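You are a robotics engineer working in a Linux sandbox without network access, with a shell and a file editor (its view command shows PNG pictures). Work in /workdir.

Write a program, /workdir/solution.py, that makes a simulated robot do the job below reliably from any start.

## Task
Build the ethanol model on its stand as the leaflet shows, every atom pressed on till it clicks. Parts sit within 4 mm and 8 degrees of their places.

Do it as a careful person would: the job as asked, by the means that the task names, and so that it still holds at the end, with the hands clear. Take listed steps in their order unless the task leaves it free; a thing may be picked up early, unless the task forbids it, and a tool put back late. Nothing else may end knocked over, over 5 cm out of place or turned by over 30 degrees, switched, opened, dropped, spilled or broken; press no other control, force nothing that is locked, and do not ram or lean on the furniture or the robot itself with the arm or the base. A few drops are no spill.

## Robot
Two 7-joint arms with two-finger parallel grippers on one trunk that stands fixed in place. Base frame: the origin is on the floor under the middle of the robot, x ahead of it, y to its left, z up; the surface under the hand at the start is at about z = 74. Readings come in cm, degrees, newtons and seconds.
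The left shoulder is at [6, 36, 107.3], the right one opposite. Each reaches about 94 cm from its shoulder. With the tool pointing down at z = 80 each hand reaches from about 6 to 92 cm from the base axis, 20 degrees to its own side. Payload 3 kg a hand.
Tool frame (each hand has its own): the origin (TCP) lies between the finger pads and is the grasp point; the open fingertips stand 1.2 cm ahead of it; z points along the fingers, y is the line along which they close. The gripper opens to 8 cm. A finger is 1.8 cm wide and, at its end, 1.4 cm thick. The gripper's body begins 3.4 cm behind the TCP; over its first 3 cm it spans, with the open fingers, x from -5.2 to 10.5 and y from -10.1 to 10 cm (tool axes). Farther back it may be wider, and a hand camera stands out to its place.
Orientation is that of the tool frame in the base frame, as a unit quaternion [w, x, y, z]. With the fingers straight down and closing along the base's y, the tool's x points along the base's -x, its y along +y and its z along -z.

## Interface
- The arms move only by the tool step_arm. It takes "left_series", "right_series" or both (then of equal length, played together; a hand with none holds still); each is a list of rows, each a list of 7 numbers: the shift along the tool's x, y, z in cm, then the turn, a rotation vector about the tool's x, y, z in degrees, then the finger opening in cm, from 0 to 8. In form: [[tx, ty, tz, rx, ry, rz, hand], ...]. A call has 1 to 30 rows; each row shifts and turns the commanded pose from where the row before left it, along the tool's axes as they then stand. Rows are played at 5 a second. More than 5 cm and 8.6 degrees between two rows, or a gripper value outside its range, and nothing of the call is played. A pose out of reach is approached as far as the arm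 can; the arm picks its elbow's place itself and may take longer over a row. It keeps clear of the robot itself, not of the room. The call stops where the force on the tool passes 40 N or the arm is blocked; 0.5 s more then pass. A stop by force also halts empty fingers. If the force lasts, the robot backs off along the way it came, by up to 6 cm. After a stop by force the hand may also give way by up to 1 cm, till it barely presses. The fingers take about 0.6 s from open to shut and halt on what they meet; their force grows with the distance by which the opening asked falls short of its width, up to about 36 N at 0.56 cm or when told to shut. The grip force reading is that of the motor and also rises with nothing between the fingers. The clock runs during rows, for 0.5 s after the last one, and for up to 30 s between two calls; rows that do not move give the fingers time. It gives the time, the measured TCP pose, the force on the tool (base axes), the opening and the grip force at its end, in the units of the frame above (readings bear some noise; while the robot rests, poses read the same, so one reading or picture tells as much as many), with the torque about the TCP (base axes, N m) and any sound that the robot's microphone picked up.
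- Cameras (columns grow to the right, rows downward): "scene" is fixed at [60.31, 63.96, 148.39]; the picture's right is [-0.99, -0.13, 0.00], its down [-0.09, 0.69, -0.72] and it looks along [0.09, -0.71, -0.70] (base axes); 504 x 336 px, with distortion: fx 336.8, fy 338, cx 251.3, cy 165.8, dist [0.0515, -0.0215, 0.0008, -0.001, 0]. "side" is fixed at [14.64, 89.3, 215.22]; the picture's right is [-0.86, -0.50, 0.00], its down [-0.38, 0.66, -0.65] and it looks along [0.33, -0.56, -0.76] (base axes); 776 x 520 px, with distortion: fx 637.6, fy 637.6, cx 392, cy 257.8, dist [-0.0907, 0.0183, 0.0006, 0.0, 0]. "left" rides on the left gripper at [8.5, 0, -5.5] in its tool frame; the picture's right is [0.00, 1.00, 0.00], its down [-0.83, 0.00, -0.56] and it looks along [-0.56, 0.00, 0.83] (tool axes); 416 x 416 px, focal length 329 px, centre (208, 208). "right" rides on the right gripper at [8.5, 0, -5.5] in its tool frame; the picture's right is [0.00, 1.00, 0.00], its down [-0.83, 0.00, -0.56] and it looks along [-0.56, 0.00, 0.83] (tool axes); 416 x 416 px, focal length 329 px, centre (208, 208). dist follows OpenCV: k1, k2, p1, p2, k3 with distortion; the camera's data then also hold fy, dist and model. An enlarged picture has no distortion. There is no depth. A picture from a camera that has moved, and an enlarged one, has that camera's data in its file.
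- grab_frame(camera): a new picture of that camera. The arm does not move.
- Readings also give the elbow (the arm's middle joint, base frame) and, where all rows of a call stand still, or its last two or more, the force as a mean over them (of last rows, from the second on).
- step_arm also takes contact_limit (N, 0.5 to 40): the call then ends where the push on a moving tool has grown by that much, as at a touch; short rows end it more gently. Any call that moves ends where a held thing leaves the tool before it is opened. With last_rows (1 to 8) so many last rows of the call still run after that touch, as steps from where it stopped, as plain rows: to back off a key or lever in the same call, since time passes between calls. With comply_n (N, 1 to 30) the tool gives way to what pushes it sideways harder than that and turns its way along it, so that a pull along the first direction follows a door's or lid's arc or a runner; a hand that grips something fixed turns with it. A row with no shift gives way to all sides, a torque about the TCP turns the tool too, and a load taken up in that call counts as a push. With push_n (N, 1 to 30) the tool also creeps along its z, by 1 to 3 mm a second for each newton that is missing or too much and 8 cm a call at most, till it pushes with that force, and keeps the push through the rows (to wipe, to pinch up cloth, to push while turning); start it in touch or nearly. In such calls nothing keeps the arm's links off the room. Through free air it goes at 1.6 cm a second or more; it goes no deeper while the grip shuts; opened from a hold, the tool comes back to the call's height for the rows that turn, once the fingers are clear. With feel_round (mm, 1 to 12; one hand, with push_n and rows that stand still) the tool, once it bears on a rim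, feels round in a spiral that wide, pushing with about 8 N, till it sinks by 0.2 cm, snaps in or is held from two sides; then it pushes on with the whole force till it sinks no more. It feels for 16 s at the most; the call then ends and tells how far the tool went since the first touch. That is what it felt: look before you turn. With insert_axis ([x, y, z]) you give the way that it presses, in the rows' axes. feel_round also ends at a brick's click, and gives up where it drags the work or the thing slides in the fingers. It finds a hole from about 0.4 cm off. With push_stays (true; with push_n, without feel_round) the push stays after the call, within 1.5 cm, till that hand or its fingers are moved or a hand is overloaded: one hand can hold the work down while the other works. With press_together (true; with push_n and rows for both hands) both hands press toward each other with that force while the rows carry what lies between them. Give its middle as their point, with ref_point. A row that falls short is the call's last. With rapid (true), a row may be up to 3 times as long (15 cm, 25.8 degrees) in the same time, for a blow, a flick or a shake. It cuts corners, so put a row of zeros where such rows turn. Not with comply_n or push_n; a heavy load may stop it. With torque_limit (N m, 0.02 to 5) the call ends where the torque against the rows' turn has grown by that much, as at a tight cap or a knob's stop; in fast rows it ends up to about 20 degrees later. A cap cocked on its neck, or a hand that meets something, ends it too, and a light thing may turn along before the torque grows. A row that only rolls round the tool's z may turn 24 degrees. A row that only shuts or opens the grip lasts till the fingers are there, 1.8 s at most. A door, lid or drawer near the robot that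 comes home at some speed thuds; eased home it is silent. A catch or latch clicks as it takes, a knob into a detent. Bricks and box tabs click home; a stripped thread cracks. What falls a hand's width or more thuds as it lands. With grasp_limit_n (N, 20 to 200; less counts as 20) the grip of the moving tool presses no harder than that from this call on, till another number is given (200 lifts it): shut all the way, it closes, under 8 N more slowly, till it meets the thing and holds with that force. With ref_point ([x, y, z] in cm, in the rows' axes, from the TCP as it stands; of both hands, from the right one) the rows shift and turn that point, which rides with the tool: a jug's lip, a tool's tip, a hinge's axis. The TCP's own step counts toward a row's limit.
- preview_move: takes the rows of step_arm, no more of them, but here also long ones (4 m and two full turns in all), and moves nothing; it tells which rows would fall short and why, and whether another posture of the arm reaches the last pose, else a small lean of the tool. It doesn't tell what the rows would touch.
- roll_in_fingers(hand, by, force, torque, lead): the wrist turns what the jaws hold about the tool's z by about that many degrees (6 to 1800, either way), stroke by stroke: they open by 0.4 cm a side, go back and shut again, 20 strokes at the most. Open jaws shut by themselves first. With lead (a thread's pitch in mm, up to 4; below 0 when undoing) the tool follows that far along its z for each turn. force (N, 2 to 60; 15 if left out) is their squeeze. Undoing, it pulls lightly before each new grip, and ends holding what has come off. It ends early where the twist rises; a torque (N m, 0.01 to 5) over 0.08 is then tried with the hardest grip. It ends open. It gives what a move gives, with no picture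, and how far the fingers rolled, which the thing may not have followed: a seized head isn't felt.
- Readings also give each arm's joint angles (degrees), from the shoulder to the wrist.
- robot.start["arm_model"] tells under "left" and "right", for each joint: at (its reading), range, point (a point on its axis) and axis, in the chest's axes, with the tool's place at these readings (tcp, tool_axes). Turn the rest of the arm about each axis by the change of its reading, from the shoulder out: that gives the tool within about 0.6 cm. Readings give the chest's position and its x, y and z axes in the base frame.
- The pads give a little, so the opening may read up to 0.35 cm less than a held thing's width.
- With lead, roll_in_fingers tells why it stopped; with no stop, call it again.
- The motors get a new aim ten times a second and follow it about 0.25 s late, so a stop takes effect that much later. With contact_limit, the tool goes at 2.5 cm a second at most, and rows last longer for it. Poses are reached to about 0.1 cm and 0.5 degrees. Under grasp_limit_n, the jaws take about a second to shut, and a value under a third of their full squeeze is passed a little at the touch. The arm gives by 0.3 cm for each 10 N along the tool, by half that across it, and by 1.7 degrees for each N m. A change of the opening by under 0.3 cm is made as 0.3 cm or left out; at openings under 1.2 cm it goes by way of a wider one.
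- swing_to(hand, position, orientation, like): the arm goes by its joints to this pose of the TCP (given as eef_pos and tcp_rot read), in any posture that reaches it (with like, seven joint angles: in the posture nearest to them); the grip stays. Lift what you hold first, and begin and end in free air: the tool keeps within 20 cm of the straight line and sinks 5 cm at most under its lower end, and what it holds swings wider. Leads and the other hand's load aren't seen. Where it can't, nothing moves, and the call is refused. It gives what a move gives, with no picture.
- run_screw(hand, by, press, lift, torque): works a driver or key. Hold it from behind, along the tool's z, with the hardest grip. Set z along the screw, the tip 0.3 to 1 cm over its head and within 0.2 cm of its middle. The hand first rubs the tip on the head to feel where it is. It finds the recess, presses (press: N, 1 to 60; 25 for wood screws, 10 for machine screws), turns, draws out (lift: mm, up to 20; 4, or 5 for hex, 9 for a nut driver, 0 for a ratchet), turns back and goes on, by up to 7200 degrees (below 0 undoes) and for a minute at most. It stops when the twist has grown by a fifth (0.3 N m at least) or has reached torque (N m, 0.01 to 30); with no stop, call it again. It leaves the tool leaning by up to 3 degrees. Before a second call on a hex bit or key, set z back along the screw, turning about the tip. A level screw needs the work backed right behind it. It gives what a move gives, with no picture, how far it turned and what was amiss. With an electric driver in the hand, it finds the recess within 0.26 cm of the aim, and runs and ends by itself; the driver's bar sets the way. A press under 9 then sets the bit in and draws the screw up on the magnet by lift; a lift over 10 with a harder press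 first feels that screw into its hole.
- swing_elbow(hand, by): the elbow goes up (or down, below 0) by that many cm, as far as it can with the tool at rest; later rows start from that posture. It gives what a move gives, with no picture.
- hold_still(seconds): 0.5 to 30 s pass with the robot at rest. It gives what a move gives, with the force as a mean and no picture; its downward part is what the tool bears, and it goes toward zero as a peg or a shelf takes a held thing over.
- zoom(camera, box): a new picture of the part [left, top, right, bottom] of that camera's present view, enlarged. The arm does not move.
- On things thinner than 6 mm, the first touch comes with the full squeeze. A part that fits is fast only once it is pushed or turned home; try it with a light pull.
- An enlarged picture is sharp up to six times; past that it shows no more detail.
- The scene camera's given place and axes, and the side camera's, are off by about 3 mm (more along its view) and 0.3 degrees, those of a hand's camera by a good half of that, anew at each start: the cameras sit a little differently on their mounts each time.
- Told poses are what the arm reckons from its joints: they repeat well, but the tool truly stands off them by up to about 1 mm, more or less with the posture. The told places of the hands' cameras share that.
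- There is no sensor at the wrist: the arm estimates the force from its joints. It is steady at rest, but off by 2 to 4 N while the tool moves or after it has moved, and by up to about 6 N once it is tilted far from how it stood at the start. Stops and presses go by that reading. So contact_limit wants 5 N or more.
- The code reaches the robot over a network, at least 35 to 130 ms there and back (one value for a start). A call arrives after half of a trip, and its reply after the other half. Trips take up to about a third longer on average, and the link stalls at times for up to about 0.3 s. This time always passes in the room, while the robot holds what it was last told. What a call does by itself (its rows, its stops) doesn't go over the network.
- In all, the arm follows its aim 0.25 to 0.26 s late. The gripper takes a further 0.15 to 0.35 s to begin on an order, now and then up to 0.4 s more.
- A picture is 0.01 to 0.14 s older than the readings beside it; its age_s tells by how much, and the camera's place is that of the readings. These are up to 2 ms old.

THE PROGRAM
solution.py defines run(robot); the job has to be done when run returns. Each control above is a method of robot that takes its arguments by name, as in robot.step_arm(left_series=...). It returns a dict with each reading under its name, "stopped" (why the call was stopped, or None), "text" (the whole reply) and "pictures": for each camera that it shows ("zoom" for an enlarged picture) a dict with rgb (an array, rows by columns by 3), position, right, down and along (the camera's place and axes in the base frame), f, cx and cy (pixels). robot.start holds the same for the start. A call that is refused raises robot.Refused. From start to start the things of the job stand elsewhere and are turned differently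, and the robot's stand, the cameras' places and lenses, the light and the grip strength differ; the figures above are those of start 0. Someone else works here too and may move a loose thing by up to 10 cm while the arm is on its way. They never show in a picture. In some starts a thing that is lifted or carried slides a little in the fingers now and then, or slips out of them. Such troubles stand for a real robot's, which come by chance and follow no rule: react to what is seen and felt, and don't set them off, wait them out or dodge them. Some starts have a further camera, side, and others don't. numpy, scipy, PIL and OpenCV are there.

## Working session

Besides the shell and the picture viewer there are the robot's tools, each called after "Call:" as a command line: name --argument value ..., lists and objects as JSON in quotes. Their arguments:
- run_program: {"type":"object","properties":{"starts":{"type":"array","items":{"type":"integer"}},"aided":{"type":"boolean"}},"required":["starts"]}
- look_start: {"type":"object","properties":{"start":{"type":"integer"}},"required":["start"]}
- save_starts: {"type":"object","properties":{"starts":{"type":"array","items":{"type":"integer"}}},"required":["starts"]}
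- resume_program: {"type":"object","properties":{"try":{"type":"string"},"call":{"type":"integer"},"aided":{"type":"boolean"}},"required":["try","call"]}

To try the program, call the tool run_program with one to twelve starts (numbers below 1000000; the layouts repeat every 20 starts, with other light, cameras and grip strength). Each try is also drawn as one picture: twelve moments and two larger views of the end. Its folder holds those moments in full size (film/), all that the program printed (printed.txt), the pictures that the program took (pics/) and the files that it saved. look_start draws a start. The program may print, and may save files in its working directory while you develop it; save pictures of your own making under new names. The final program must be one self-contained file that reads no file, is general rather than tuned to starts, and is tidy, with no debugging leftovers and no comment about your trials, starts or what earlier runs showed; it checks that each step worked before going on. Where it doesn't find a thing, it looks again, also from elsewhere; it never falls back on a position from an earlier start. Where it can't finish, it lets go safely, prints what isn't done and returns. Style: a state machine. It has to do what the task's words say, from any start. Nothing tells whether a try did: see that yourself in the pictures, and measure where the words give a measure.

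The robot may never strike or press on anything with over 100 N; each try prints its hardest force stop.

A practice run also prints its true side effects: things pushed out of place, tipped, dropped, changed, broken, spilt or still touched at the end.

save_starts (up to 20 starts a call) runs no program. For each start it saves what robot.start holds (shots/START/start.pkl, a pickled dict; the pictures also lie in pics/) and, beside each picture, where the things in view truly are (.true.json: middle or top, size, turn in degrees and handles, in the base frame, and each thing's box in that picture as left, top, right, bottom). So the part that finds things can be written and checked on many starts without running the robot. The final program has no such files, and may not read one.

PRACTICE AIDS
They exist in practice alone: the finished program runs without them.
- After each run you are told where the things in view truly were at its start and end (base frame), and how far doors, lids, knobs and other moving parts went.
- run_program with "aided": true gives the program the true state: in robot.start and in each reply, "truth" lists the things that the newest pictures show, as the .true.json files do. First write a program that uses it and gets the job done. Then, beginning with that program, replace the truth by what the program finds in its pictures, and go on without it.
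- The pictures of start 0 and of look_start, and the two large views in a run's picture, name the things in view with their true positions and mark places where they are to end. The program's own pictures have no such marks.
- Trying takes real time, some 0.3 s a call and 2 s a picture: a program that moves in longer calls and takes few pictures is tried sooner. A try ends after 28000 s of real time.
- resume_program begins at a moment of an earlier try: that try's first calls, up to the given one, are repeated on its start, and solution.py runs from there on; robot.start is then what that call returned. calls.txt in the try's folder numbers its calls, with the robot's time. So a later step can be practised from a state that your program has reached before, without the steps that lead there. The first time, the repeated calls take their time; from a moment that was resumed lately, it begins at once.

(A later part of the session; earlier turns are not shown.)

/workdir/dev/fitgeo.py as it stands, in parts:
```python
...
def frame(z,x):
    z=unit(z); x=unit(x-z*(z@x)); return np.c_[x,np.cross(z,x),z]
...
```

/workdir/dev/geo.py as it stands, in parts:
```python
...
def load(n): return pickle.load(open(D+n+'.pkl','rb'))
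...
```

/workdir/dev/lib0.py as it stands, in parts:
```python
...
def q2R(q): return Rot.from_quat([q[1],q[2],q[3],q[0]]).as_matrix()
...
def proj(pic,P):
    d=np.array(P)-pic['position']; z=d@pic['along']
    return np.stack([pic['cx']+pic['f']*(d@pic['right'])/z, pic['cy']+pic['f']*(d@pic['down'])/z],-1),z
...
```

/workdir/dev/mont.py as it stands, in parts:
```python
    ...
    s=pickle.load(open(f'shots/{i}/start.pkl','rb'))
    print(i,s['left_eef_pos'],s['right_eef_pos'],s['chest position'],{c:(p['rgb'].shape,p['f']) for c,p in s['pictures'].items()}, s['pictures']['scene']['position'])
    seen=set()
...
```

View /workdir/dev/t.png

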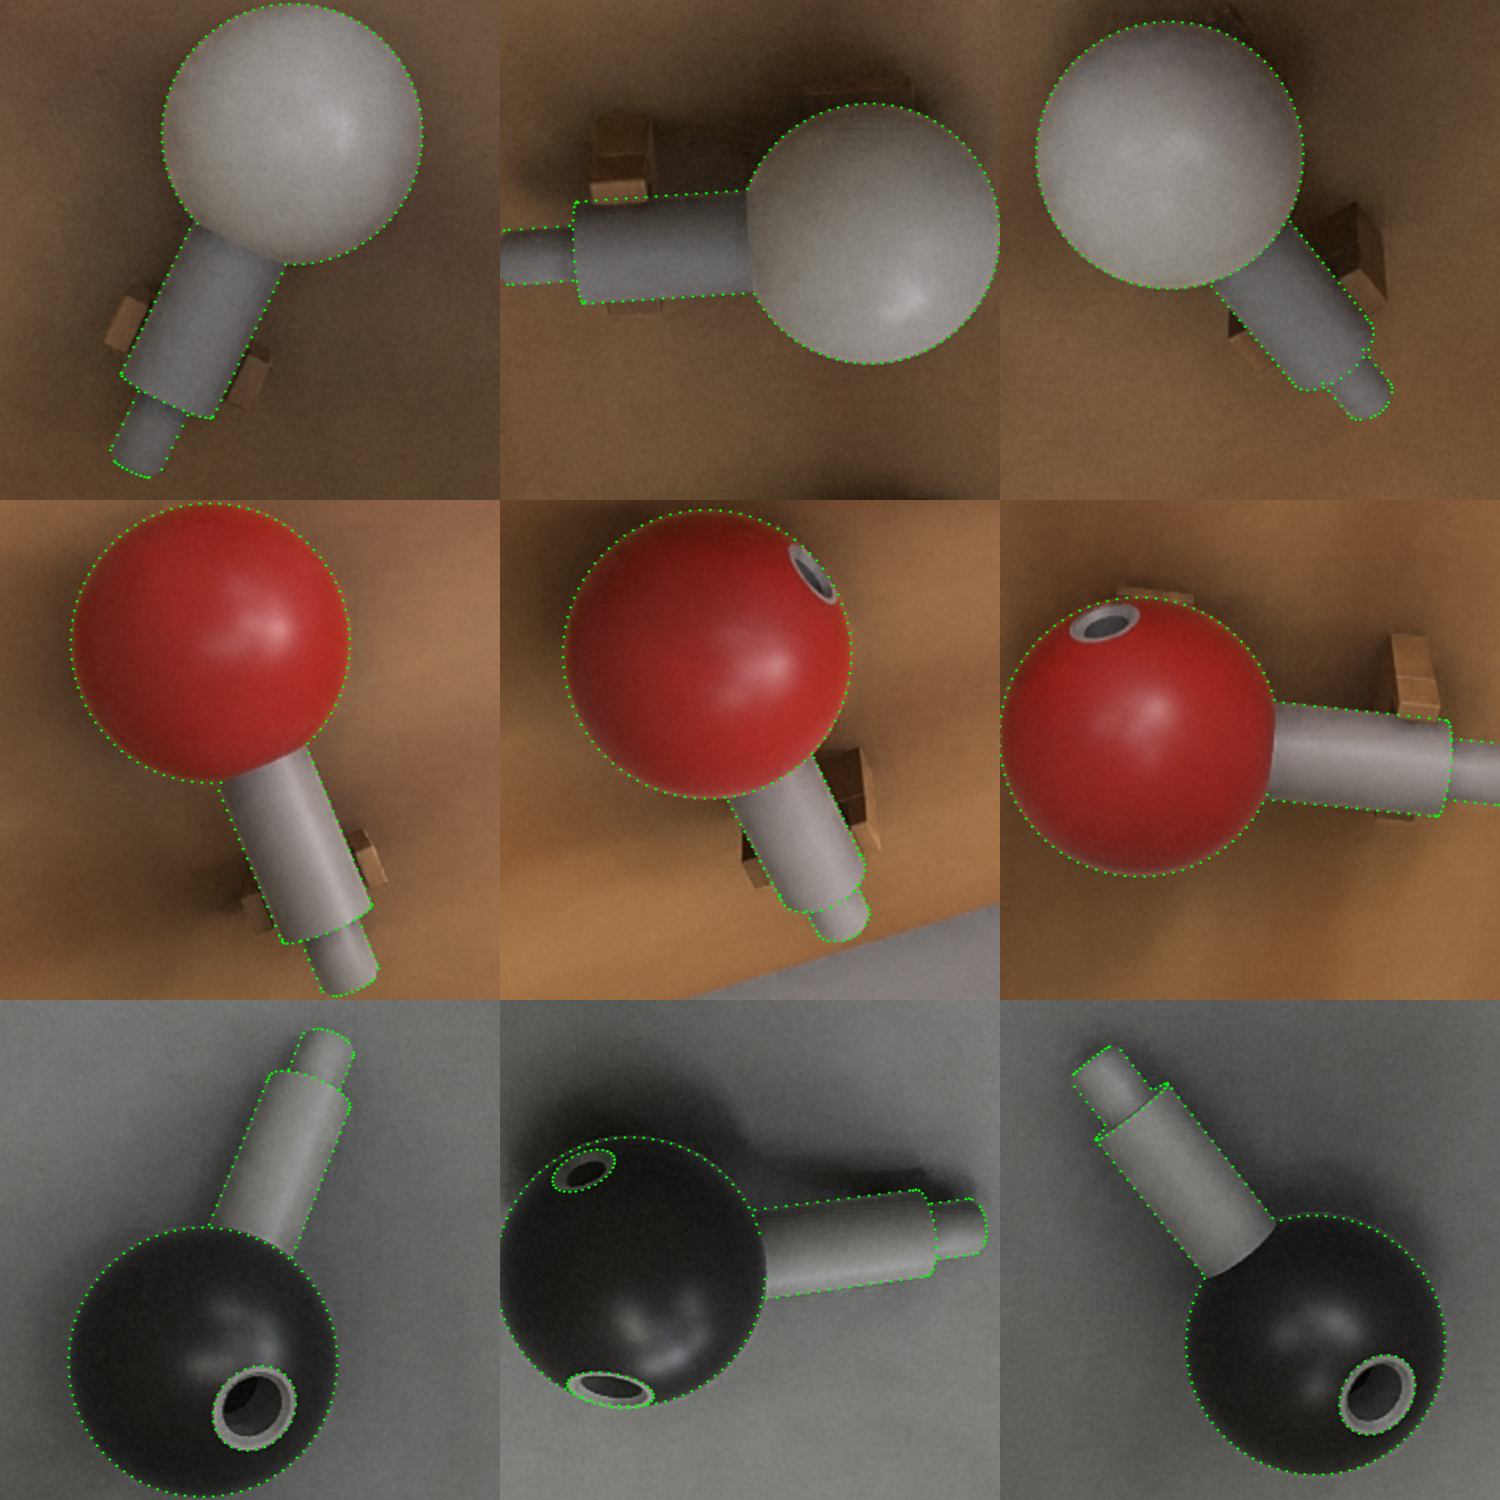

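```bash
cd /workdir
mkdir -p src && cat > src/a_base.py <<'EOF'
"""Builds the ball-and-stick ethanol model on its stand, in the order of the leaflet.

Each atom is found with the hand cameras, gripped by its ball, measured again in the fingers,
lined up with its hole, pressed home till it clicks and checked. Lengths are cm, angles degrees.
"""
from dataclasses import dataclass, field

import cv2
import numpy as np
from scipy.spatial.transform import Rotation

X, Y, Z = np.eye(3)
HANDS = ("left", "right")


# ---------------------------------------------------------------- geometry

def unit(v):
    return v / np.linalg.norm(v, axis=-1, keepdims=True)


def turn(axis, degrees):
    """Rotation matrices about one axis, for one angle or an array of them."""
    return Rotation.from_rotvec(np.multiply.outer(np.radians(degrees), axis)).as_matrix()


def turn_vector(rot):
    """Rotation vectors, in degrees, of one or many rotation matrices."""
    return Rotation.from_matrix(rot).as_rotvec(degrees=True)


def angle_between(a, b):
    return np.degrees(np.arccos(np.clip(np.sum(unit(a) * unit(b), axis=-1), -1, 1)))


def direction(azimuth, elevation=0.0):
    a, e = np.radians(azimuth), np.radians(elevation)
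    return np.stack(np.broadcast_arrays(np.cos(a) * np.cos(e), np.sin(a) * np.cos(e), np.sin(e)), -1)


def azimuth_of(v):
    return np.degrees(np.arctan2(v[..., 1], v[..., 0]))


def axes_from(z, x=(0.36, 0.48, 0.8)):
    """The rotation whose z axis is z and whose x axis leans toward x."""
    z = unit(np.asarray(z, float))
    y = unit(np.cross(z, x))
    return np.stack([np.cross(y, z), y, z], -1)


def pose(rot=np.eye(3), place=(0.0, 0.0, 0.0)):
    """4 x 4 poses from one or many rotations and places."""
    rot, place = np.asarray(rot, float), np.asarray(place, float)
    out = np.zeros(np.broadcast_shapes(rot.shape[:-2], place.shape[:-1]) + (4, 4))
    out[..., :3, :3], out[..., :3, 3], out[..., 3, 3] = rot, place, 1.0
    return out


def rot_of(frame):
    return frame[..., :3, :3]


def place_of(frame):
    return frame[..., :3, 3]


def inverse(frame):
    back = np.swapaxes(rot_of(frame), -1, -2)
    return pose(back, -(back @ place_of(frame)[..., None])[..., 0])


def carry(frame, points):
    """Points (n, 3) given in one or many frames, in the frames' parent."""
    return points @ np.swapaxes(rot_of(frame), -1, -2) + place_of(frame)[..., None, :]


def shifted(frame, by):
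    return pose(rot_of(frame), place_of(frame) + by)


def box_distance(points, low, high):
    """Signed distance of points from an axis-parallel box."""
    out = np.maximum(low - points, points - high)
    return np.linalg.norm(np.maximum(out, 0), axis=-1) + np.minimum(out.max(-1), 0)
EOF
cat > src/b_arm.py <<'EOF'


# ---------------------------------------------------------------- kinematics

class Arm:
    """Forward and inverse kinematics of one arm, for many postures at once."""

    def __init__(self, model, chest):
        self.zero = np.array(model["at"])
        self.low, self.high = np.array(model["range"]).T
        self.points = carry(chest, np.array(model["point"]))
        self.axes = unit(np.array(model["axis"]) @ rot_of(chest).T)
        tool_rot = Rotation.from_matrix(np.array(model["tool_axes"]).T).as_matrix()
        self.zero_tool = chest @ pose(tool_rot, model["tcp"])
        self.skew = np.array([np.cross(np.eye(3), a) for a in self.axes])

    def links(self, q):
        """The motion of every link (n, 7, 4, 4) away from the model's own posture."""
        a = np.radians(q - self.zero)[..., None, None]
        rot = np.eye(3) + np.sin(a) * self.skew + (1 - np.cos(a)) * (self.skew @ self.skew)
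        out = pose(rot, self.points - (rot @ self.points[..., None])[..., 0])
        for j in range(1, 7):
            out[..., j, :, :] = out[..., j - 1, :, :] @ out[..., j, :, :]
        return out

    def tool(self, q):
        return self.links(q)[..., 6, :, :] @ self.zero_tool

    def jacobian(self, q):
        """The tool's poses and their change per radian; turns count as arcs of 20 cm radius."""
        links = self.links(q)
        tool = links[:, 6] @ self.zero_tool
        axes = (rot_of(links) @ self.axes[..., None])[..., 0]
        points = (rot_of(links) @ self.points[..., None])[..., 0] + place_of(links)
        linear = np.cross(axes, place_of(tool)[:, None] - points)
        return tool, np.concatenate([linear, 20 * axes], -1).swapaxes(1, 2)

    def strain(self, q):
        """How awkward postures are (near a joint's limit, elbow swung out), and its gradient."""
        weights = np.array([0.0, 0.0, 1.5, 0.0, 0.2, 0.0, 0.0]) / 60.0 ** 2
        below, above = np.exp((self.low - q) / 10), np.exp((q - self.high) / 10)
        return (weights * q * q + 6 * (below + above)).sum(-1), 2 * weights * q + 0.6 * (above - below)

    def solve(self, goals, q, rounds=40, relax=True):
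        """Postures near q that reach the goal poses, and whether they do."""
        q = np.array(q, float)
        for i in range(rounds + 1):
            tool, jac = self.jacobian(q)
            twist = np.radians(turn_vector(rot_of(goals) @ rot_of(tool).swapaxes(1, 2)))
            error = np.concatenate([place_of(goals) - place_of(tool), 20 * twist], -1)
            if i == rounds:
                return q, np.linalg.norm(error, axis=-1) < 0.1
            ease = np.zeros_like(q)
            if relax and i < rounds - 6:
                ease = np.radians(np.clip(-250 * self.strain(q)[1], -8, 8))
            damping = 0.5 + 0.05 * np.sum(error ** 2, -1)[:, None, None]
            rest = error[..., None] - jac @ ease[..., None]
            gram = jac @ jac.swapaxes(1, 2) + damping * np.eye(6)
            step = np.degrees(ease + (jac.swapaxes(1, 2) @ np.linalg.solve(gram, rest))[..., 0])
            step /= np.maximum(1, np.abs(step).max(-1, keepdims=True) / 30)
            q = np.clip(q + step, self.low + 5, self.high - 5)

    def seeds(self, goals):
        """Elbow-up postures (n, k, 7) from which solve finds the different wrist postures."""
        toward = place_of(goals) - self.points[0]
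        wrists = [(j5, 55, j7) for j5 in (-60, 60) for j7 in (-160, -45, 70)]
        q = np.tile(np.array([(0, 10, 0, 115) + w for w in wrists], float), (len(goals), 1, 1))
        q[..., 0] = (azimuth_of(toward) * self.axes[0, 2])[:, None]
        return q
EOF
cat > dev/t_arm.py <<'EOF'
import sys,pickle,glob,time
exec(open('src/a_base.py').read()+open('src/b_arm.py').read())
s=pickle.load(open('shots/2/start.pkl','rb'))
chest=pose(np.array(s['chest axes']).T,s['chest position'])
A=Arm(s['arm_model']['right'],chest)
G=[];Q=[]
for f in sorted(glob.glob('runs/005_start2/[soc]*.pkl')):
    p=pickle.load(open(f,'rb')); T=A.tool(np.array(p['joints'])); G.append(pose(p['tcp'][1],p['tcp'][0]));Q.append(p['joints'])
    print(np.round(place_of(T)-p['tcp'][0],2),np.round(np.linalg.norm(turn_vector(rot_of(T).T@p['tcp'][1])),2),end='; ')
G=np.array(G); sd=A.seeds(G); t=time.time()
q,ok=A.solve(np.repeat(G,6,0),sd.reshape(-1,7)); print(time.time()-t)
c=np.where(ok,A.strain(q)[0],99).reshape(-1,6); q=q.reshape(-1,6,7)
np.set_printoptions(suppress=True,linewidth=200)
for i in range(len(G)): print(np.round(q[i,c[i].argmin()]),np.round(c[i],1))
t=time.time();A.solve(np.repeat(G,300,0),np.repeat(sd[:,0],300,0));print(len(G)*300,time.time()-t)
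EOF
python dev/t_arm.py
cat src/a_base.py src/b_arm.py > solution.py; cat >> solution.py <<'EOF'
import pickle
def run(robot):
    s=robot.start
    chest=pose(np.array(s['chest axes']).T,s['chest position'])
    A={h:Arm(s['arm_model'][h],chest) for h in HANDS}
    DOWN=np.diag([-1.,1,-1])
    def go(h,p,R):
        G=pose(R,p)[None]; q,ok=A[h].solve(np.repeat(G,6,0),A[h].seeds(G)[0]); q=q[np.where(ok,A[h].strain(q)[0],99).argmin()]
        qq=Rotation.from_matrix(R).as_quat()[[3,0,1,2]]
        try:
            r=robot.swing_to(hand=h,position=[float(a) for a in p],orientation=qq.tolist(),like=q.tolist())
        except robot.Refused as e:
            print('refused',e); return
        print(r['clock'],np.round(q).tolist(),r[h+'_joint angles'],np.round(np.array(r[h+'_eef_pos'])-p,2),r['stopped'],[l for l in r['text'].split('\n') if not l.startswith(('left','right','chest','clock'))])
        return r
    go('left',[40,32,118],turn(Z,-90)@DOWN@turn(Y,-50))
    out=[]
    for yaw,t in ((0,0),(90,0),(180,0),(120,-40),(0,-35)):
        r=go('right',[50,-20,100],turn(Z,yaw)@DOWN@turn(Y,t))
        if r is None: continue
        out.append(({k:v for k,v in r.items() if k!='pictures'},robot.grab_frame(camera='left')['pictures']['left'],robot.grab_frame(camera='side')['pictures']['side']))
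        for sg in (1,-1):
            r=robot.step_arm(right_series=[[0,0,2*sg,0,0,0,8 if yaw else 3]]*4); print('   ',r['clock'],r['right_joint angles'])
    pickle.dump(out,open('hand.pkl','wb'))
EOF
```

```text
[ 0.03 -0.01  0.03] 0.1; [-0.03  0.02  0.02] 0.16; [-0.03  0.04 -0.03] 0.13; [-0.02  0.02  0.02] 0.11; [ 0.07 -0.03  0.02] 0.1; [-0.06 -0.01 -0.02] 0.06; [-0.04 -0.01 -0.04] 0.08; [-0.01  0.1   0.02] 0.05; [ 0.01 -0.03  0.04] 0.17; [-0.02  0.02  0.03] 0.1; [ 0.01 -0.03  0.01] 0.08; [-0.02  0.02  0.04] 0.06; [ 0.07 -0.08  0.02] 0.15; [-0.01  0.   -0.02] 0.06; [ 0.02 -0.02  0.03] 0.04; [-0.   -0.09 -0.03] 0.09; [-0.02  0.   -0.03] 0.03; 0.018848657608032227
[  8.  -2.   0. 141.   5.  75.   5.] [99.   0.2  0.2  0.2  0.2  0.2]
[ -36.  -11.   46.  150. -159.  -28. -179.] [99. 99. 99. 99. 99. 99.]
[  2. -37.   0. 169.   0.  42. -68.] [99. 99. 99. 99. 99. 99.]
[  88.  -89.  -75.  166.  -75.   92. -204.] [99. 99. 99. 99. 99. 99.]
[11. 41.  0. 79.  6. 93.  9.] [99.  0.  0.  0.  0.  0.]
[ 15.   9.   0. 135.  -0.  37.  16.] [99.   0.1  0.1  0.1  0.1  0.1]
[  9.  12.  -0. 130.  -0.  39. -61.] [0.1 0.1 0.1 0.1 0.1 0.1]
[ 23.  14.  -4. 126.   1.  39.  79.] [99.   0.2  0.2 99.   0.2  0.2]
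[  3.  12.   0. 124.   2.  78.   2.] [99.  0.  0.  0.  0.  0.]
[  6. -22.  -1. 167.  -1.  35.   6.] [99.  3.  3.  3.  3.  3.]
[  4. -21.  -1. 166.  -1.  34.  -5.] [99.   2.8  2.8  2.8  2.8  2.8]
[ 10. -15.   2. 161.   1.  34.  72.] [99.   1.7  1.7 99.   1.7  1.7]
[23. 33.  1. 84. 12. 95. 22.] [99.  0.  0.  0.  0.  0.]
[ 33.   2.   0. 132.   0.  47.  33.] [99.   0.1  0.1  0.1  0.1  0.1]
[ 33.  -4.   2. 152. -67.  18.  98.] [99.   1.6  1.6 99.  99.   1.6]
[ 22.  -3.   0. 146.  34.  28. -77.] [0.4 0.4 0.4 0.4 0.4 0.4]
[ 38.   7.  -3. 124.   1.  49.  85.] [99.   0.3  0.3 99.   0.3  0.3]
5100 0.6993803977966309
```

Call:
run_program --starts '[2]' --aided true

```text
start 2: the program ran to its end; ended at 33 s after 26 calls; force stops 0; side effects: none; picture: runs/006_start2/film.png
truly, at the start (base frame, cm): plain carbon atom middle [35.9, -29.5, 78.0], turned -86.0 degrees; pegged carbon atom middle [60.9, -22.4, 75.6], turned 93.0 degrees; oxygen atom middle [44.9, -33.0, 77.0], turned -85.0 degrees; hydrogen atom middle [42.2, 26.1, 76.4], turned -80.0 degrees; hydrogen atom middle [43.3, 20.0, 76.4], turned -80.0 degrees; hydrogen atom middle [44.4, 13.8, 76.4], turned -80.0 degrees; hydrogen atom middle [51.3, 27.7, 76.4], turned -80.0 degrees; hydrogen atom middle [52.4, 21.5, 76.4], turned -80.0 degrees; hydrogen atom middle [53.5, 15.4, 76.4], turned -80.0 degrees; lab balance side door middle [83.5, 44.9, 109.2], slid to 0.0 (shut 0.0, open 10.8); lab balance tare button middle [71.6, 49.0, 96.1], slid to -0.0 (shut 0.0, open 0.2); large atom board middle [41.7, -33.2, 75.5], turned -86.0 degrees; 20 g calibration weight middle [58.0, 50.0, 91.6], turned -90.0 degrees; hydrogen atom board middle [47.9, 20.8, 75.2], turned -80.0 degrees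; weight tray middle [58.0, 52.0, 90.7], turned -90.0 degrees; 50 g calibration weight middle [58.0, 53.2, 92.0], turned -90.0 degrees
truly, at the end (base frame, cm): plain carbon atom middle [35.9, -29.5, 78.0], turned -86.0 degrees; pegged carbon atom middle [60.9, -22.4, 75.6], turned 93.0 degrees; oxygen atom middle [44.9, -33.0, 77.0], turned -85.0 degrees; hydrogen atom middle [42.2, 26.1, 76.4], turned -80.0 degrees; hydrogen atom middle [43.3, 20.0, 76.4], turned -80.0 degrees; hydrogen atom middle [44.4, 13.8, 76.4], turned -80.0 degrees; hydrogen atom middle [51.3, 27.7, 76.4], turned -80.0 degrees; hydrogen atom middle [52.4, 21.5, 76.4], turned -80.0 degrees; hydrogen atom middle [53.5, 15.4, 76.4], turned -80.0 degrees; large atom board middle [41.7, -33.2, 75.5], turned -86.0 degrees; safety spectacles middle [40.2, 55.9, 92.4], turned -100.0 degrees; 20 g calibration weight middle [58.0, 50.0, 91.6], turned -90.0 degrees; 50 g calibration weight middle [58.0, 53.2, 92.0], turned -90.0 degrees; weight tray middle [58.0, 52.0, 90.7], turned -90.0 degrees; 100 g calibration weight middle [58.0, 57.2, 92.3], turned -90.0 degrees; lab balance tare button middle [71.6, 49.0, 96.1], slid to -0.0 (shut 0.0, open 0.2)
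truly, parts that move: lab balance side door slides from 0 (shut) to 108 (open) mm: 0 at the start, 0 to 0 on the way, 0 at the end; lab balance tare button slides from 0 (shut) to 2 (open) mm: -0 at the start, -0 to -0 on the way, -0 at the end
3.9 [-18.0, -35.0, -1.0, 143.0, 46.0, 92.0, -115.0] [-18.2, -35.1, -1.2, 142.6, 45.8, 92.6, -115.5] [ 0.01 -0.02  0.03] None []
5.3 [20.0, -8.0, 0.0, 139.0, 0.0, 49.0, 20.0] [19.1, -8.3, 0.9, 139.4, 0.1, 48.8, 19.9] [-0.02 -0.03  0.04] None []
    6.8 [18.7, 0.8, 1.2, 142.9, 0.0, 36.4, 19.9]
    8.2 [18.6, -8.1, 1.4, 139.3, 0.3, 48.9, 19.7]
11.0 [20.0, -8.0, -0.0, 139.0, 0.0, 49.0, -70.0] [24.0, -8.1, -4.0, 139.1, -0.8, 49.2, -69.4] [ 0.    0.01 -0.01] None []
    13.0 [23.9, 0.8, -3.8, 142.8, 0.0, 36.7, -69.9]
    14.3 [23.5, -8.3, -3.5, 139.3, -0.7, 49.0, -69.3]
17.2 [21.0, -8.0, -1.0, 139.0, -0.0, 49.0, -160.0] [24.3, -8.2, -4.2, 139.4, -0.9, 48.7, -159.5] [0.   0.04 0.01] None []
    18.7 [24.2, 0.7, -4.2, 143.1, 0.0, 36.0, -160.1]
    20.0 [23.9, -8.4, -3.9, 139.6, -0.9, 48.7, -159.5]
21.7 [7.0, 1.0, -0.0, 130.0, 39.0, 72.0, -133.0] [17.9, 1.0, -11.0, 130.1, 38.8, 71.9, -133.4] [0.06 0.01 0.  ] None []
    23.2 [21.1, 4.8, -7.2, 135.6, 45.3, 62.0, -136.5]
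    24.5 [17.3, 1.0, -10.4, 130.2, 38.8, 71.8, -133.5]
30.1 [14.0, -14.0, 1.0, 155.0, -59.0, 9.0, 71.0] [12.7, -14.4, 1.7, 155.4, -59.4, 9.2, 71.0] [ 0.01 -0.01  0.  ] None []
    31.8 [6.0, 3.6, 4.9, 142.1, -91.2, 6.4, 100.0]
    33.1 [11.7, -14.5, 2.9, 155.7, -57.1, 8.9, 69.2]
```

```bash
cd /workdir && cat > dev/t_hand.py <<'EOF'
import sys,pickle,glob,time
exec(open('src/a_base.py').read()+open('src/b_arm.py').read())
sys.path.insert(0,'dev'); from lib0 import proj,q2R
s=pickle.load(open('shots/2/start.pkl','rb'))
chest=pose(np.array(s['chest axes']).T,s['chest position'])
A=Arm(s['arm_model']['right'],chest)
out=pickle.load(open('runs/006_start2/hand.pkl','rb'))
def boxes(w): return [((-3.2,-10.2,-11),(3.2,10.2,-3.4)),((6.5,-2.2,-8.5),(10.5,2.2,-3.4)),((-1.05,w/2,-3.4),(1.05,w/2+1.4,1.2)),((-1.05,-w/2-1.4,-3.4),(1.05,-w/2,1.2)),((-9,-3.2,-15),(4.5,3.2,-10.5))]
ims=[]
for r,pl,ps in out:
    T=pose(q2R(r['right_tcp_rot']),r['right_eef_pos']); k=2
    im=cv2.resize(pl['rgb'][:,:,::-1].copy(),None,fx=k,fy=k,interpolation=cv2.INTER_CUBIC)
    for lo,hi in boxes(r['right_width']):
        C=np.array([[(lo,hi)[(i>>b)&1][b] for b in range(3)] for i in range(8)],float); uv=proj(pl,carry(T,C))[0]*k
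        for i in range(8):
            for b in range(3):
                if not (i>>b)&1: cv2.line(im,tuple(uv[i].astype(int)),tuple(uv[i|1<<b].astype(int)),(0,255,0),1)
    c=(proj(pl,place_of(T)+[0,0,9])[0]*k).astype(int); im=cv2.copyMakeBorder(im,300,300,300,300,0)
    ims.append(im[c[1]+60:c[1]+540,c[0]+100:c[0]+500][::-1,::-1])
cv2.imwrite('dev/t.png',np.hstack(ims[:4]))
EOF
python dev/t_hand.py
```

```text
(no output)
```

View /workdir/dev/t.png

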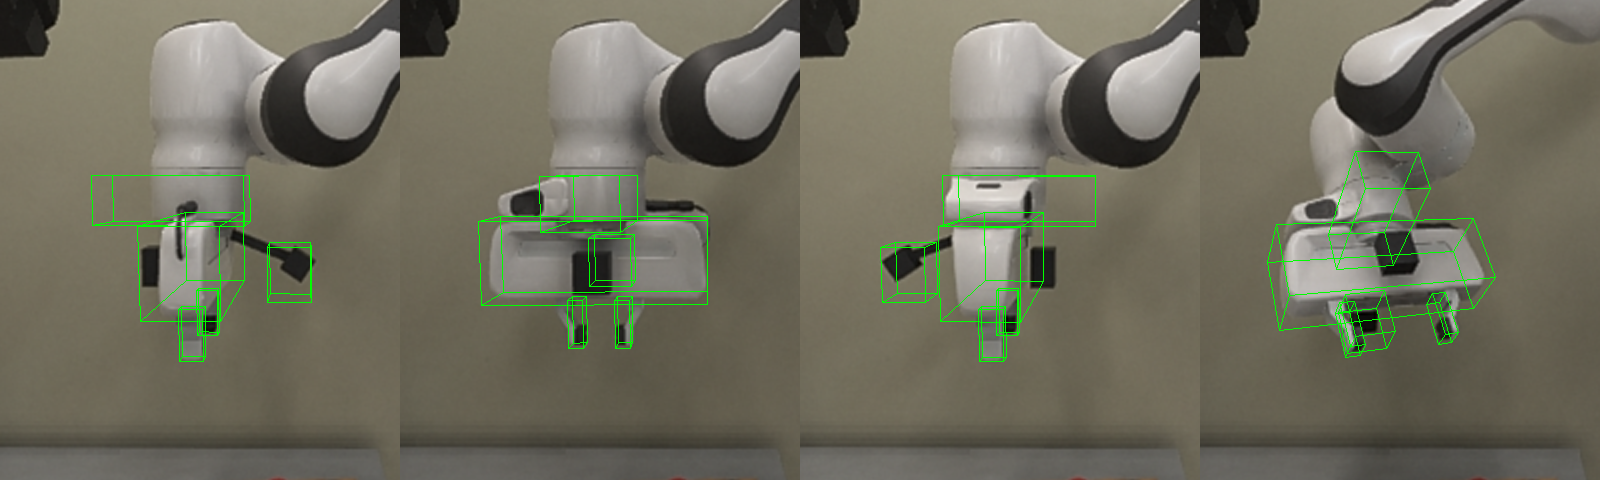

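```bash
cd /workdir
cat > src/c_parts.py <<'EOF'


# ---------------------------------------------------------------- the kit

BOND = 109.47  # between any two bonds of an atom


def bond(polar, azimuth):
    return direction(azimuth, 90 - polar)


@dataclass(eq=False)
class Hole:
    axis: np.ndarray
    rim: float          # radius of the edge that shows
    shade: int = 1      # +1 a pale ring, -1 a dark opening


@dataclass(eq=False)
class Kind:
    """A part's shape. The origin is the ball's middle; z is the way the part is pressed on."""
    name: str
    radius: float
    mouth: float = 0.0      # from the middle to the rims of the holes
    holes: tuple = ()
    stick: float = 0.0      # the peg is a stick of this radius up to the shoulder,
    shoulder: float = 0.0
    pin: float = 0.0        # then a thinner pin up to the tip
    tip: float = 0.0
    spins: tuple = (0.0,)   # turns about z that leave it the same

    def distance(self, points):
        """Signed distance of points from the part."""
        out = np.linalg.norm(points, axis=-1) - self.radius
        if self.stick:
            across, along = np.hypot(points[..., 0], points[..., 1]), points[..., 2]
            for radius, end in ((self.stick, self.shoulder), (self.pin, self.tip - 0.1)):
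                out = np.minimum(out, np.maximum(across - radius, np.maximum(-along, along - end)))
        return out

    def balls(self):
        """Spheres (x, y, z, radius) that fill the part."""
        out = [(0, 0, 0, self.radius)]
        if self.stick:
            out += [(0, 0, z, self.stick) for z in np.arange(self.shoulder - 0.3, self.radius, -0.7)]
            out += [(0, 0, self.tip - self.pin, self.pin)]
        return np.array(out)


HYDROGEN = Kind("hydrogen", 1.4, stick=0.555, shoulder=3.13, pin=0.3, tip=4.02, spins=tuple(range(0, 360, 10)))
OXYGEN = Kind("oxygen", 2.0, 1.95, (Hole(bond(BOND, 0), 0.49),), 0.7, 4.39, 0.45, 5.4)
PEGGED = Kind("pegged carbon", 2.05, 2.0,
              (Hole(bond(BOND, 0), 0.645), Hole(bond(BOND, 120), 0.485), Hole(bond(BOND, 240), 0.485)),
              0.7, 4.72, 0.45, 5.7)
PLAIN = Kind("plain carbon", 2.05, 2.0,
             (Hole(-Z, 0.5, -1), *(Hole(bond(180 - BOND, a), 0.485) for a in (0, 120, 240))), spins=(0, 120, 240))
POST = Kind("post", 0.0, stick=0.5, shoulder=8.75, pin=0.3, tip=9.65)  # its origin is on top of the foot


@dataclass(eq=False)
class Part:
    kind: Kind
    frame: np.ndarray

    def distance(self, points):
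        return self.kind.distance((points - place_of(self.frame)) @ rot_of(self.frame))

    def balls(self):
        balls = self.kind.balls()
        return np.c_[carry(self.frame, balls[:, :3]), balls[:, 3]]


@dataclass(eq=False)
class Box:
    frame: np.ndarray
    low: np.ndarray
    high: np.ndarray

    def distance(self, points):
        return box_distance((points - place_of(self.frame)) @ rot_of(self.frame), self.low, self.high)


def gripper_boxes(opening):
    """Lower and upper corners (n, 2, 3) of the gripper in the tool frame; the fingers come first."""
    a = opening / 2
    return np.array([
        [(-0.95, a, -1.1), (0.95, a + 1.45, 1.2)], [(-0.95, -a - 1.45, -1.1), (0.95, -a, 1.2)],
        [(-1.1, a, -3.4), (1.1, a + 2.7, -1.1)], [(-1.1, -a - 2.7, -3.4), (1.1, -a, -1.1)],
        [(-3.0, -10.2, -10.5), (3.0, 10.2, -3.4)],   # palm
        [(-5.2, -2.0, -8.5), (-3.0, 2.0, -4.0)],     # box on its back
        [(3.0, -2.0, -9.5), (10.5, 2.0, -3.6)],      # camera and stalk
        [(-4.5, -10.0, -15.0), (4.5, 10.0, -10.5)],  # wrist
    ])
EOF
cat > src/d_fit.py <<'EOF'


# ---------------------------------------------------------------- fitting parts to pictures

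CAMERA = pose(axes_from((-0.563, 0, 0.826), Y), (8.5, 0, -5.5))  # a hand camera in the tool frame
FOCAL, MIDDLE = 328.8, 208.0
BALL, PEG, RIM = range(3)  # the groups of a part's outline


class View:
    """A picture with its camera, and the solids that may hide things in it."""

    def __init__(self, picture, covers=()):
        self.rgb = picture["rgb"].astype(np.float32)
        self.eye = np.array(picture["position"], float)
        self.axes = np.array([picture["right"], picture["down"], picture["along"]], float)
        self.focal, self.middle = picture["f"], np.array([picture["cx"], picture["cy"]]) - 0.5
        self.covers = list(covers)

    def project(self, points):
        local = (points - self.eye) @ self.axes.T
        return self.middle + self.focal * local[..., :2] / np.maximum(local[..., 2:], 0.1)

    def inside(self, pixels, border=3):
        return np.all((pixels > border) & (pixels < np.array(self.rgb.shape[1::-1]) - 1 - border), -1)

    def on_level(self, pixels, z):
        """Where the rays through pixels meet the level plane at height z."""
        rays = np.concatenate([(pixels - self.middle) / self.focal, np.ones_like(pixels[..., :1])], -1) @ self.axes
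        return self.eye + rays * (z - self.eye[2]) / rays[..., 2:]

    def pixels_per_cm(self, point):
        return self.focal / max((point - self.eye) @ self.axes[2], 1.0)

    def smooth(self, sigma):
        return cv2.GaussianBlur(self.rgb, (0, 0), max(sigma, 0.8))

    def normals(self, points, tangents):
        """Pixels of outline points, and the outline's normals there."""
        pixels = self.project(points)
        along = unit(self.project(points + 1e-3 * tangents) - pixels + 1e-12)
        return pixels, np.stack([-along[..., 1], along[..., 0]], -1)

    def clear_of(self, points, solids, margin):
        """Whether the lines of sight to the points pass the solids by the margin."""
        steps = np.geomspace(0.15, 16, 60)[:, None]
        gap = self.eye - points
        path = points[:, None] + unit(gap)[:, None] * np.minimum(steps, np.linalg.norm(gap, axis=1)[:, None, None])
        return np.all([s.distance(path).min(1) > margin for s in solids] + [np.ones(len(points), bool)], 0)


def sample(image, pixels):
    flat = pixels.reshape(-1, pixels.shape[-2], 2).astype(np.float32)
    values = cv2.remap(image, flat, None, cv2.INTER_CUBIC, borderMode=cv2.BORDER_REPLICATE)
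    return values.reshape(pixels.shape[:-1] + image.shape[2:])


def contrast(inner, outer, shade):
    """Strength of a colour step: of any step, or with a shade only of one that way in green and blue."""
    step = inner - outer
    return np.where(shade == 0, np.linalg.norm(step, axis=-1), np.maximum(shade * (step[..., 1] + step[..., 2]), 0))


def outline(kind, eyes, groups=(BALL, PEG, RIM)):
    """The edges of a part for eyes (n, 3) in its frame: points, tangents, facing, group and shade."""
    pieces = []

    def add(points, tangents, facing, group, shade=0):
        shape = (len(eyes), points.shape[-2])
        pieces.append([np.broadcast_to(points, shape + (3,)), np.broadcast_to(tangents, shape + (3,)),
                       np.broadcast_to(facing, shape), np.full(shape, group), np.full(shape, shade)])

    def circle(axis, count):
        axes = axes_from(axis)
        spokes = direction(np.arange(count) * 360 / count) @ np.swapaxes(axes, -1, -2)
        return spokes, np.cross(axes[..., None, :, 2], spokes)

    span = np.linalg.norm(eyes, axis=1)[:, None, None]
    if kind.radius and BALL in groups:
        spokes, tangents = circle(eyes, 120)
        ratio = kind.radius / span
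        add(eyes[:, None] * ratio ** 2 + kind.radius * np.sqrt(1 - ratio ** 2) * spokes, tangents, True, BALL)
    if kind.stick and PEG in groups:
        sides = ((kind.stick, np.linspace(kind.radius + 0.1, kind.shoulder - 0.1, 16)),
                 (kind.pin, np.linspace(kind.shoulder + 0.1, kind.tip - 0.15, 6)))
        for radius, heights in sides:
            spread = np.degrees(np.arccos(np.minimum(radius / np.hypot(eyes[:, 0], eyes[:, 1]), 1)))
            for side in (-1, 1):
                add(radius * direction(azimuth_of(eyes) + side * spread)[:, None] + heights[:, None] * Z, Z, True, PEG)
        spokes, tangents = circle(Z, 24)
        bevel = 0.1
        for radius, height, faces in ((kind.stick, kind.shoulder, (spokes, Z)),
                                      (kind.pin, kind.tip - bevel, (spokes, spokes + Z)),
                                      (kind.pin - bevel, kind.tip, (spokes + Z, Z))):
            points = radius * spokes + height * Z
            first, second = (np.sum((eyes[:, None] - points) * face, -1) > 0 for face in faces)
            add(points, tangents, first != second, PEG)
    if RIM in groups:
        for hole in kind.holes:
            spokes, tangents = circle(hole.axis, 30)
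            facing = unit(eyes - kind.mouth * hole.axis) @ hole.axis > 0.25
            add(kind.mouth * hole.axis + hole.rim * spokes, tangents, facing[:, None], RIM, hole.shade)
    points, tangents, facing, group, shade = (np.concatenate(column, 1) for column in zip(*pieces))
    sight = unit(eyes[:, None] - points)
    nearest = points - sight * np.minimum(np.sum(points * sight, -1, keepdims=True), 0)
    return points, tangents, facing & ((group != PEG) | (np.linalg.norm(nearest, axis=-1) > kind.radius)), group, shade


def support(kind, frames, views, group, blur):
    """How strongly the pictures show one group of edges, for each of many guesses at a part's pose."""
    total = np.zeros(len(frames))
    for view, offset in views:
        guesses = shifted(frames, offset)
        eyes = ((view.eye - place_of(guesses))[:, None] @ rot_of(guesses))[:, 0]
        points, tangents, facing, _, shade = outline(kind, eyes, (group,))
        pixels, normals = view.normals(carry(guesses, points), tangents @ rot_of(guesses).swapaxes(1, 2))
        sigma = blur * view.pixels_per_cm(place_of(guesses[0]))
        image = view.smooth(sigma)
        strength = contrast(sample(image, pixels - sigma * normals), sample(image, pixels + sigma * normals), shade)
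        total += np.sum((strength / (strength + 12) - 0.25) * (facing & view.inside(pixels)), 1)
    return total


def find_edges(view, image, pixels, normals, shade, reach):
    """The offset (pixels) and strength of the best edge along each normal."""
    offsets = np.arange(-np.ceil(reach) - 1, np.ceil(reach) + 1.1, 0.5)
    profile = sample(image, pixels[:, None] + normals[:, None] * offsets[:, None])
    strength, offsets = contrast(profile[:, :-2], profile[:, 2:], shade[:, None]), offsets[1:-1]
    peak = (strength[:, 1:-1] >= strength[:, :-2]) & (strength[:, 1:-1] >= strength[:, 2:])
    merit = peak * np.sqrt(strength[:, 1:-1]) * np.exp(-0.5 * (offsets[1:-1] / reach) ** 2)
    rows, best = np.arange(len(pixels)), merit.argmax(1) + 1
    before, top, after = (strength[rows, best + k] for k in (-1, 0, 1))
    fine = 0.25 * (before - after) / np.minimum(before - 2 * top + after, -1e-6)
    return offsets[best] + np.clip(fine, -0.5, 0.5), top * (merit.max(1) > 0)


@dataclass
class Fit:
    frame: np.ndarray   # the pose as the last view sees it
    offsets: list       # where the other views see the part instead
    seen: np.ndarray    # outline points in sight, by group
    matched: np.ndarray  # of those, the ones that lie on an edge

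    def share(self, group):
        return self.matched[group] / max(self.seen[group], 1)


def fit_part(kind, frame, views, reach, groups=(BALL, PEG, RIM), turn_freedom=20.0, apart=0.0, offsets=None):
    """Moves a part's outline onto the edges in the views, from up to `reach` away.

    turn_freedom is how far (degrees) its rotation is thought to be off. With `apart`, each view
    may see it shifted by about so much, as views from differently turned hands do.
    """
    frame, count = frame.copy(), len(views)
    offsets = np.zeros((count, 3)) if offsets is None else np.array(offsets)
    first_rot = rot_of(frame).copy()
    for search in np.r_[np.geomspace(max(reach, 0.06), 0.06, 7), 0.06, 0.06]:
        size = 6 + 3 * count
        normal = np.diag(np.r_[np.full(3, np.radians(turn_freedom) ** -2), np.full(3, 1.0),
                               np.full(3 * count, max(apart, 1e-3) ** -2)])
        normal[-3:, -3:] = 1e6 * np.eye(3)
        gradient = -normal @ np.r_[np.radians(turn_vector(rot_of(frame) @ first_rot.T)), np.zeros(3), offsets.ravel()]
        seen, matched = np.zeros(3), np.zeros(3)
        for i, view in enumerate(views):
            part = Part(kind, shifted(frame, offsets[i]))
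            middle, rot = place_of(part.frame), rot_of(part.frame)
            points, tangents, ok, group, shade = (a[0] for a in outline(kind, ((view.eye - middle) @ rot)[None], groups))
            points, tangents = carry(part.frame, points), tangents @ rot.T
            pixels, normals = view.normals(points, tangents)
            ok = ok & view.inside(pixels) & view.clear_of(points, [part], -0.03) & view.clear_of(points, view.covers, 0.05)
            if not ok.any():
                continue
            points, pixels, normals, group, shade = points[ok], pixels[ok], normals[ok], group[ok], shade[ok]
            scale = view.pixels_per_cm(middle)
            found, strength = find_edges(view, view.smooth(max(1.0, 0.12 * search * scale)), pixels, normals, shade,
                                         max(search * scale, 2.0))
            slope = np.stack([np.sum((view.project(points + 1e-3 * a) - pixels) * normals, 1) for a in np.eye(3)], 1) * 1e3
            rows = np.zeros((len(points), size))
            rows[:, :3] = np.cross(points - middle, slope) * (group != BALL)[:, None]
            rows[:, 3:6] = rows[:, 6 + 3 * i:9 + 3 * i] = slope
            noise = max(0.6, 0.2 * search * scale)
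            weight = strength ** 2 / (strength ** 2 + 3.0 ** 2) / (noise ** 2 + found ** 2) / 4
            normal += rows.T @ (rows * weight[:, None])
            gradient += rows.T @ (weight * found)
            seen += np.bincount(group, minlength=3)
            matched += np.bincount(group, (np.abs(found) < max(1.2, 0.025 * scale)) & (strength > 1.5), 3)
        step = np.linalg.solve(normal, gradient)
        frame = pose(Rotation.from_rotvec(step[:3]).as_matrix() @ rot_of(frame), place_of(frame) + step[3:6])
        offsets += step[6:].reshape(-1, 3)
    return Fit(frame, list(offsets), seen, matched)
EOF
cat > dev/dbg.py <<'EOF'
def draw(view,parts,k=1.0):
    im=cv2.resize(view.rgb[:,:,::-1].astype(np.uint8),None,fx=k,fy=k,interpolation=cv2.INTER_CUBIC)
    for p in parts:
        pts,_,ok,g,_=(a[0] for a in outline(p.kind,((view.eye-place_of(p.frame))@rot_of(p.frame))[None]))
        pts=carry(p.frame,pts); ok=ok&view.clear_of(pts,[p],-0.03); cl=view.clear_of(pts,view.covers,0.05)
        for u,c in zip(view.project(pts)[ok],cl[ok]):
            if abs(u).max()<2000: cv2.circle(im,(int(((u[0]+.5)*k-.5)*16),int(((u[1]+.5)*k-.5)*16)),10,(0,255,0) if c else (255,0,255),-1,cv2.LINE_AA,4)
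    return im
def rr(a,n=2): return np.round(np.asarray(a,float),n).tolist()
EOF
cat > dev/t_fit.py <<'EOF'
import sys,pickle,glob,time
for f in ('src/a_base.py','src/c_parts.py','src/d_fit.py','dev/dbg.py'): exec(open(f).read())
def L(d,n): return View(pickle.load(open(f'runs/{d}/{n}.pkl','rb')))
def full(kind,c,views):
    t=time.time()
    b=fit_part(kind,pose(place=c),views,.8,(BALL,),apart=.15)
    vo=list(zip(views,b.offsets)); F=b.frame
    if kind.stick:
        d=direction(*np.meshgrid(np.arange(0,360,2.),np.arange(-28,30,4.))).reshape(-1,3)
        fr=pose(axes_from(d),place_of(F)); s=support(kind,fr,vo,PEG,.08); F=fr[s.argmax()]
        b=fit_part(kind,F,views,.25,(BALL,PEG),apart=.15,offsets=b.offsets); F=b.frame
    else: F=pose(axes_from(-Z),place_of(F))
    if kind.holes:
        fr=F@pose(turn(Z,np.arange(0,360,1.5))); s=support(kind,fr,list(zip(views,b.offsets)),RIM,.04); F=fr[s.argmax()]
        print('  roll scores',rr(np.roll(s,-s.argmax())[::80],1),rr(np.median(s),1))
        b=fit_part(kind,F,views,.12,apart=.15,offsets=b.offsets)
    print(kind.name,rr(place_of(b.frame)),rr(b.offsets),'z',rr(b.frame[:3,2],3),'x',rr(b.frame[:3,0],3),b.seen,b.matched,round(time.time()-t,1))
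full(HYDROGEN,[48.2,15.3,76.4],[L('003_start1',f'h_{j}') for j in (2,3,0)])
full(OXYGEN,[49.2,-46.3,77],[L('003_start1',f'o_{j}') for j in (1,3,0)])
full(PLAIN,[41.3,-45.4,78],[L('003_start1',f'c1_{j}') for j in (1,2,3,0)])
full(PLAIN,[35.9,-29.5,78],[L('005_start2',f'c1_{j}') for j in (1,2,3,0)])
full(PEGGED,[62.5,-23,76.1],[L('005_start2',f'c2_{j}') for j in (1,2,3,0)])
full(PEGGED,[62.5,-23,76.1],[L('005_start2',f'c2_{j}') for j in (0,)])
full(PEGGED,[62.5,-23,76.1],[L('005_start2',f'c2_{j}') for j in (1,)])
vs=[L('005_start2',f'p_{j}') for j in (1,2,3,4)]
b=fit_part(POST,pose(place=[54,-8,75.25]),vs,.3,turn_freedom=.01,apart=.1);print(rr(place_of(b.frame)),rr(b.offsets),b.seen,b.matched)
EOF
python dev/t_fit.py
```

```text
hydrogen [48.33, 15.49, 76.44] [[0.13, -0.05, -0.05], [0.01, 0.11, -0.07], [-0.0, -0.0, 0.0]] z [0.901, -0.433, 0.003] x [0.255, 0.536, 0.805] [334. 198.   0.] [334. 188.   0.] 0.5
  roll scores [35.5, -10.2, 0.0] 0.0
oxygen [49.39, -46.56, 76.92] [[0.03, 0.02, 0.02], [0.01, -0.02, 0.03], [-0.0, -0.0, -0.0]] z [0.922, 0.386, 0.0] x [-0.386, 0.922, 0.039] [337. 196.  60.] [288. 193.  59.] 0.5
  roll scores [46.4, 46.4, 46.4] 46.3
plain carbon [41.26, -45.3, 78.29] [[-0.11, -0.02, -0.05], [-0.09, -0.2, 0.03], [0.03, 0.1, -0.07], [0.0, 0.0, 0.0]] z [0.022, -0.008, -1.0] x [0.699, 0.715, 0.01] [480.   0. 120.] [471.   0.  71.] 0.2
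  roll scores [38.9, 38.9, 38.9] 38.8
plain carbon [35.94, -29.5, 78.16] [[-0.06, -0.05, 0.02], [0.01, -0.07, 0.02], [-0.09, 0.09, 0.02], [0.0, 0.0, -0.0]] z [0.022, -0.014, -1.0] x [0.77, 0.638, 0.008] [480.   0. 120.] [476.   0.  71.] 0.2
  roll scores [81.3, -15.0, -34.3] -18.3
pegged carbon [62.62, -23.07, 76.07] [[0.0, -0.02, 0.01], [0.01, 0.06, 0.04], [-0.08, -0.08, -0.05], [0.0, 0.0, -0.0]] z [-0.899, 0.35, -0.262] x [-0.036, 0.537, 0.843] [449. 260. 150.] [431. 244. 150.] 0.7
  roll scores [19.1, -7.5, -7.5] -5.3
pegged carbon [62.62, -23.06, 76.05] [[-0.0, -0.0, -0.0]] z [-0.901, 0.349, -0.256] x [-0.033, 0.535, 0.844] [120.  66.  30.] [120.  63.  30.] 0.2
  roll scores [7.6, 0.9, 7.5] -4.5
pegged carbon [62.65, -23.09, 76.06] [[-0.0, 0.0, 0.0]] z [-0.92, 0.341, -0.193] x [-0.371, -0.917, 0.145] [106.  64.  30.] [105.  55.  22.] 0.2
[53.99, -7.99, 75.21] [[0.07, 0.05, 0.04], [0.06, 0.04, 0.06], [0.05, -0.01, -0.05], [-0.0, -0.0, -0.0]] [  0. 176.   0.] [  0. 158.   0.]
```

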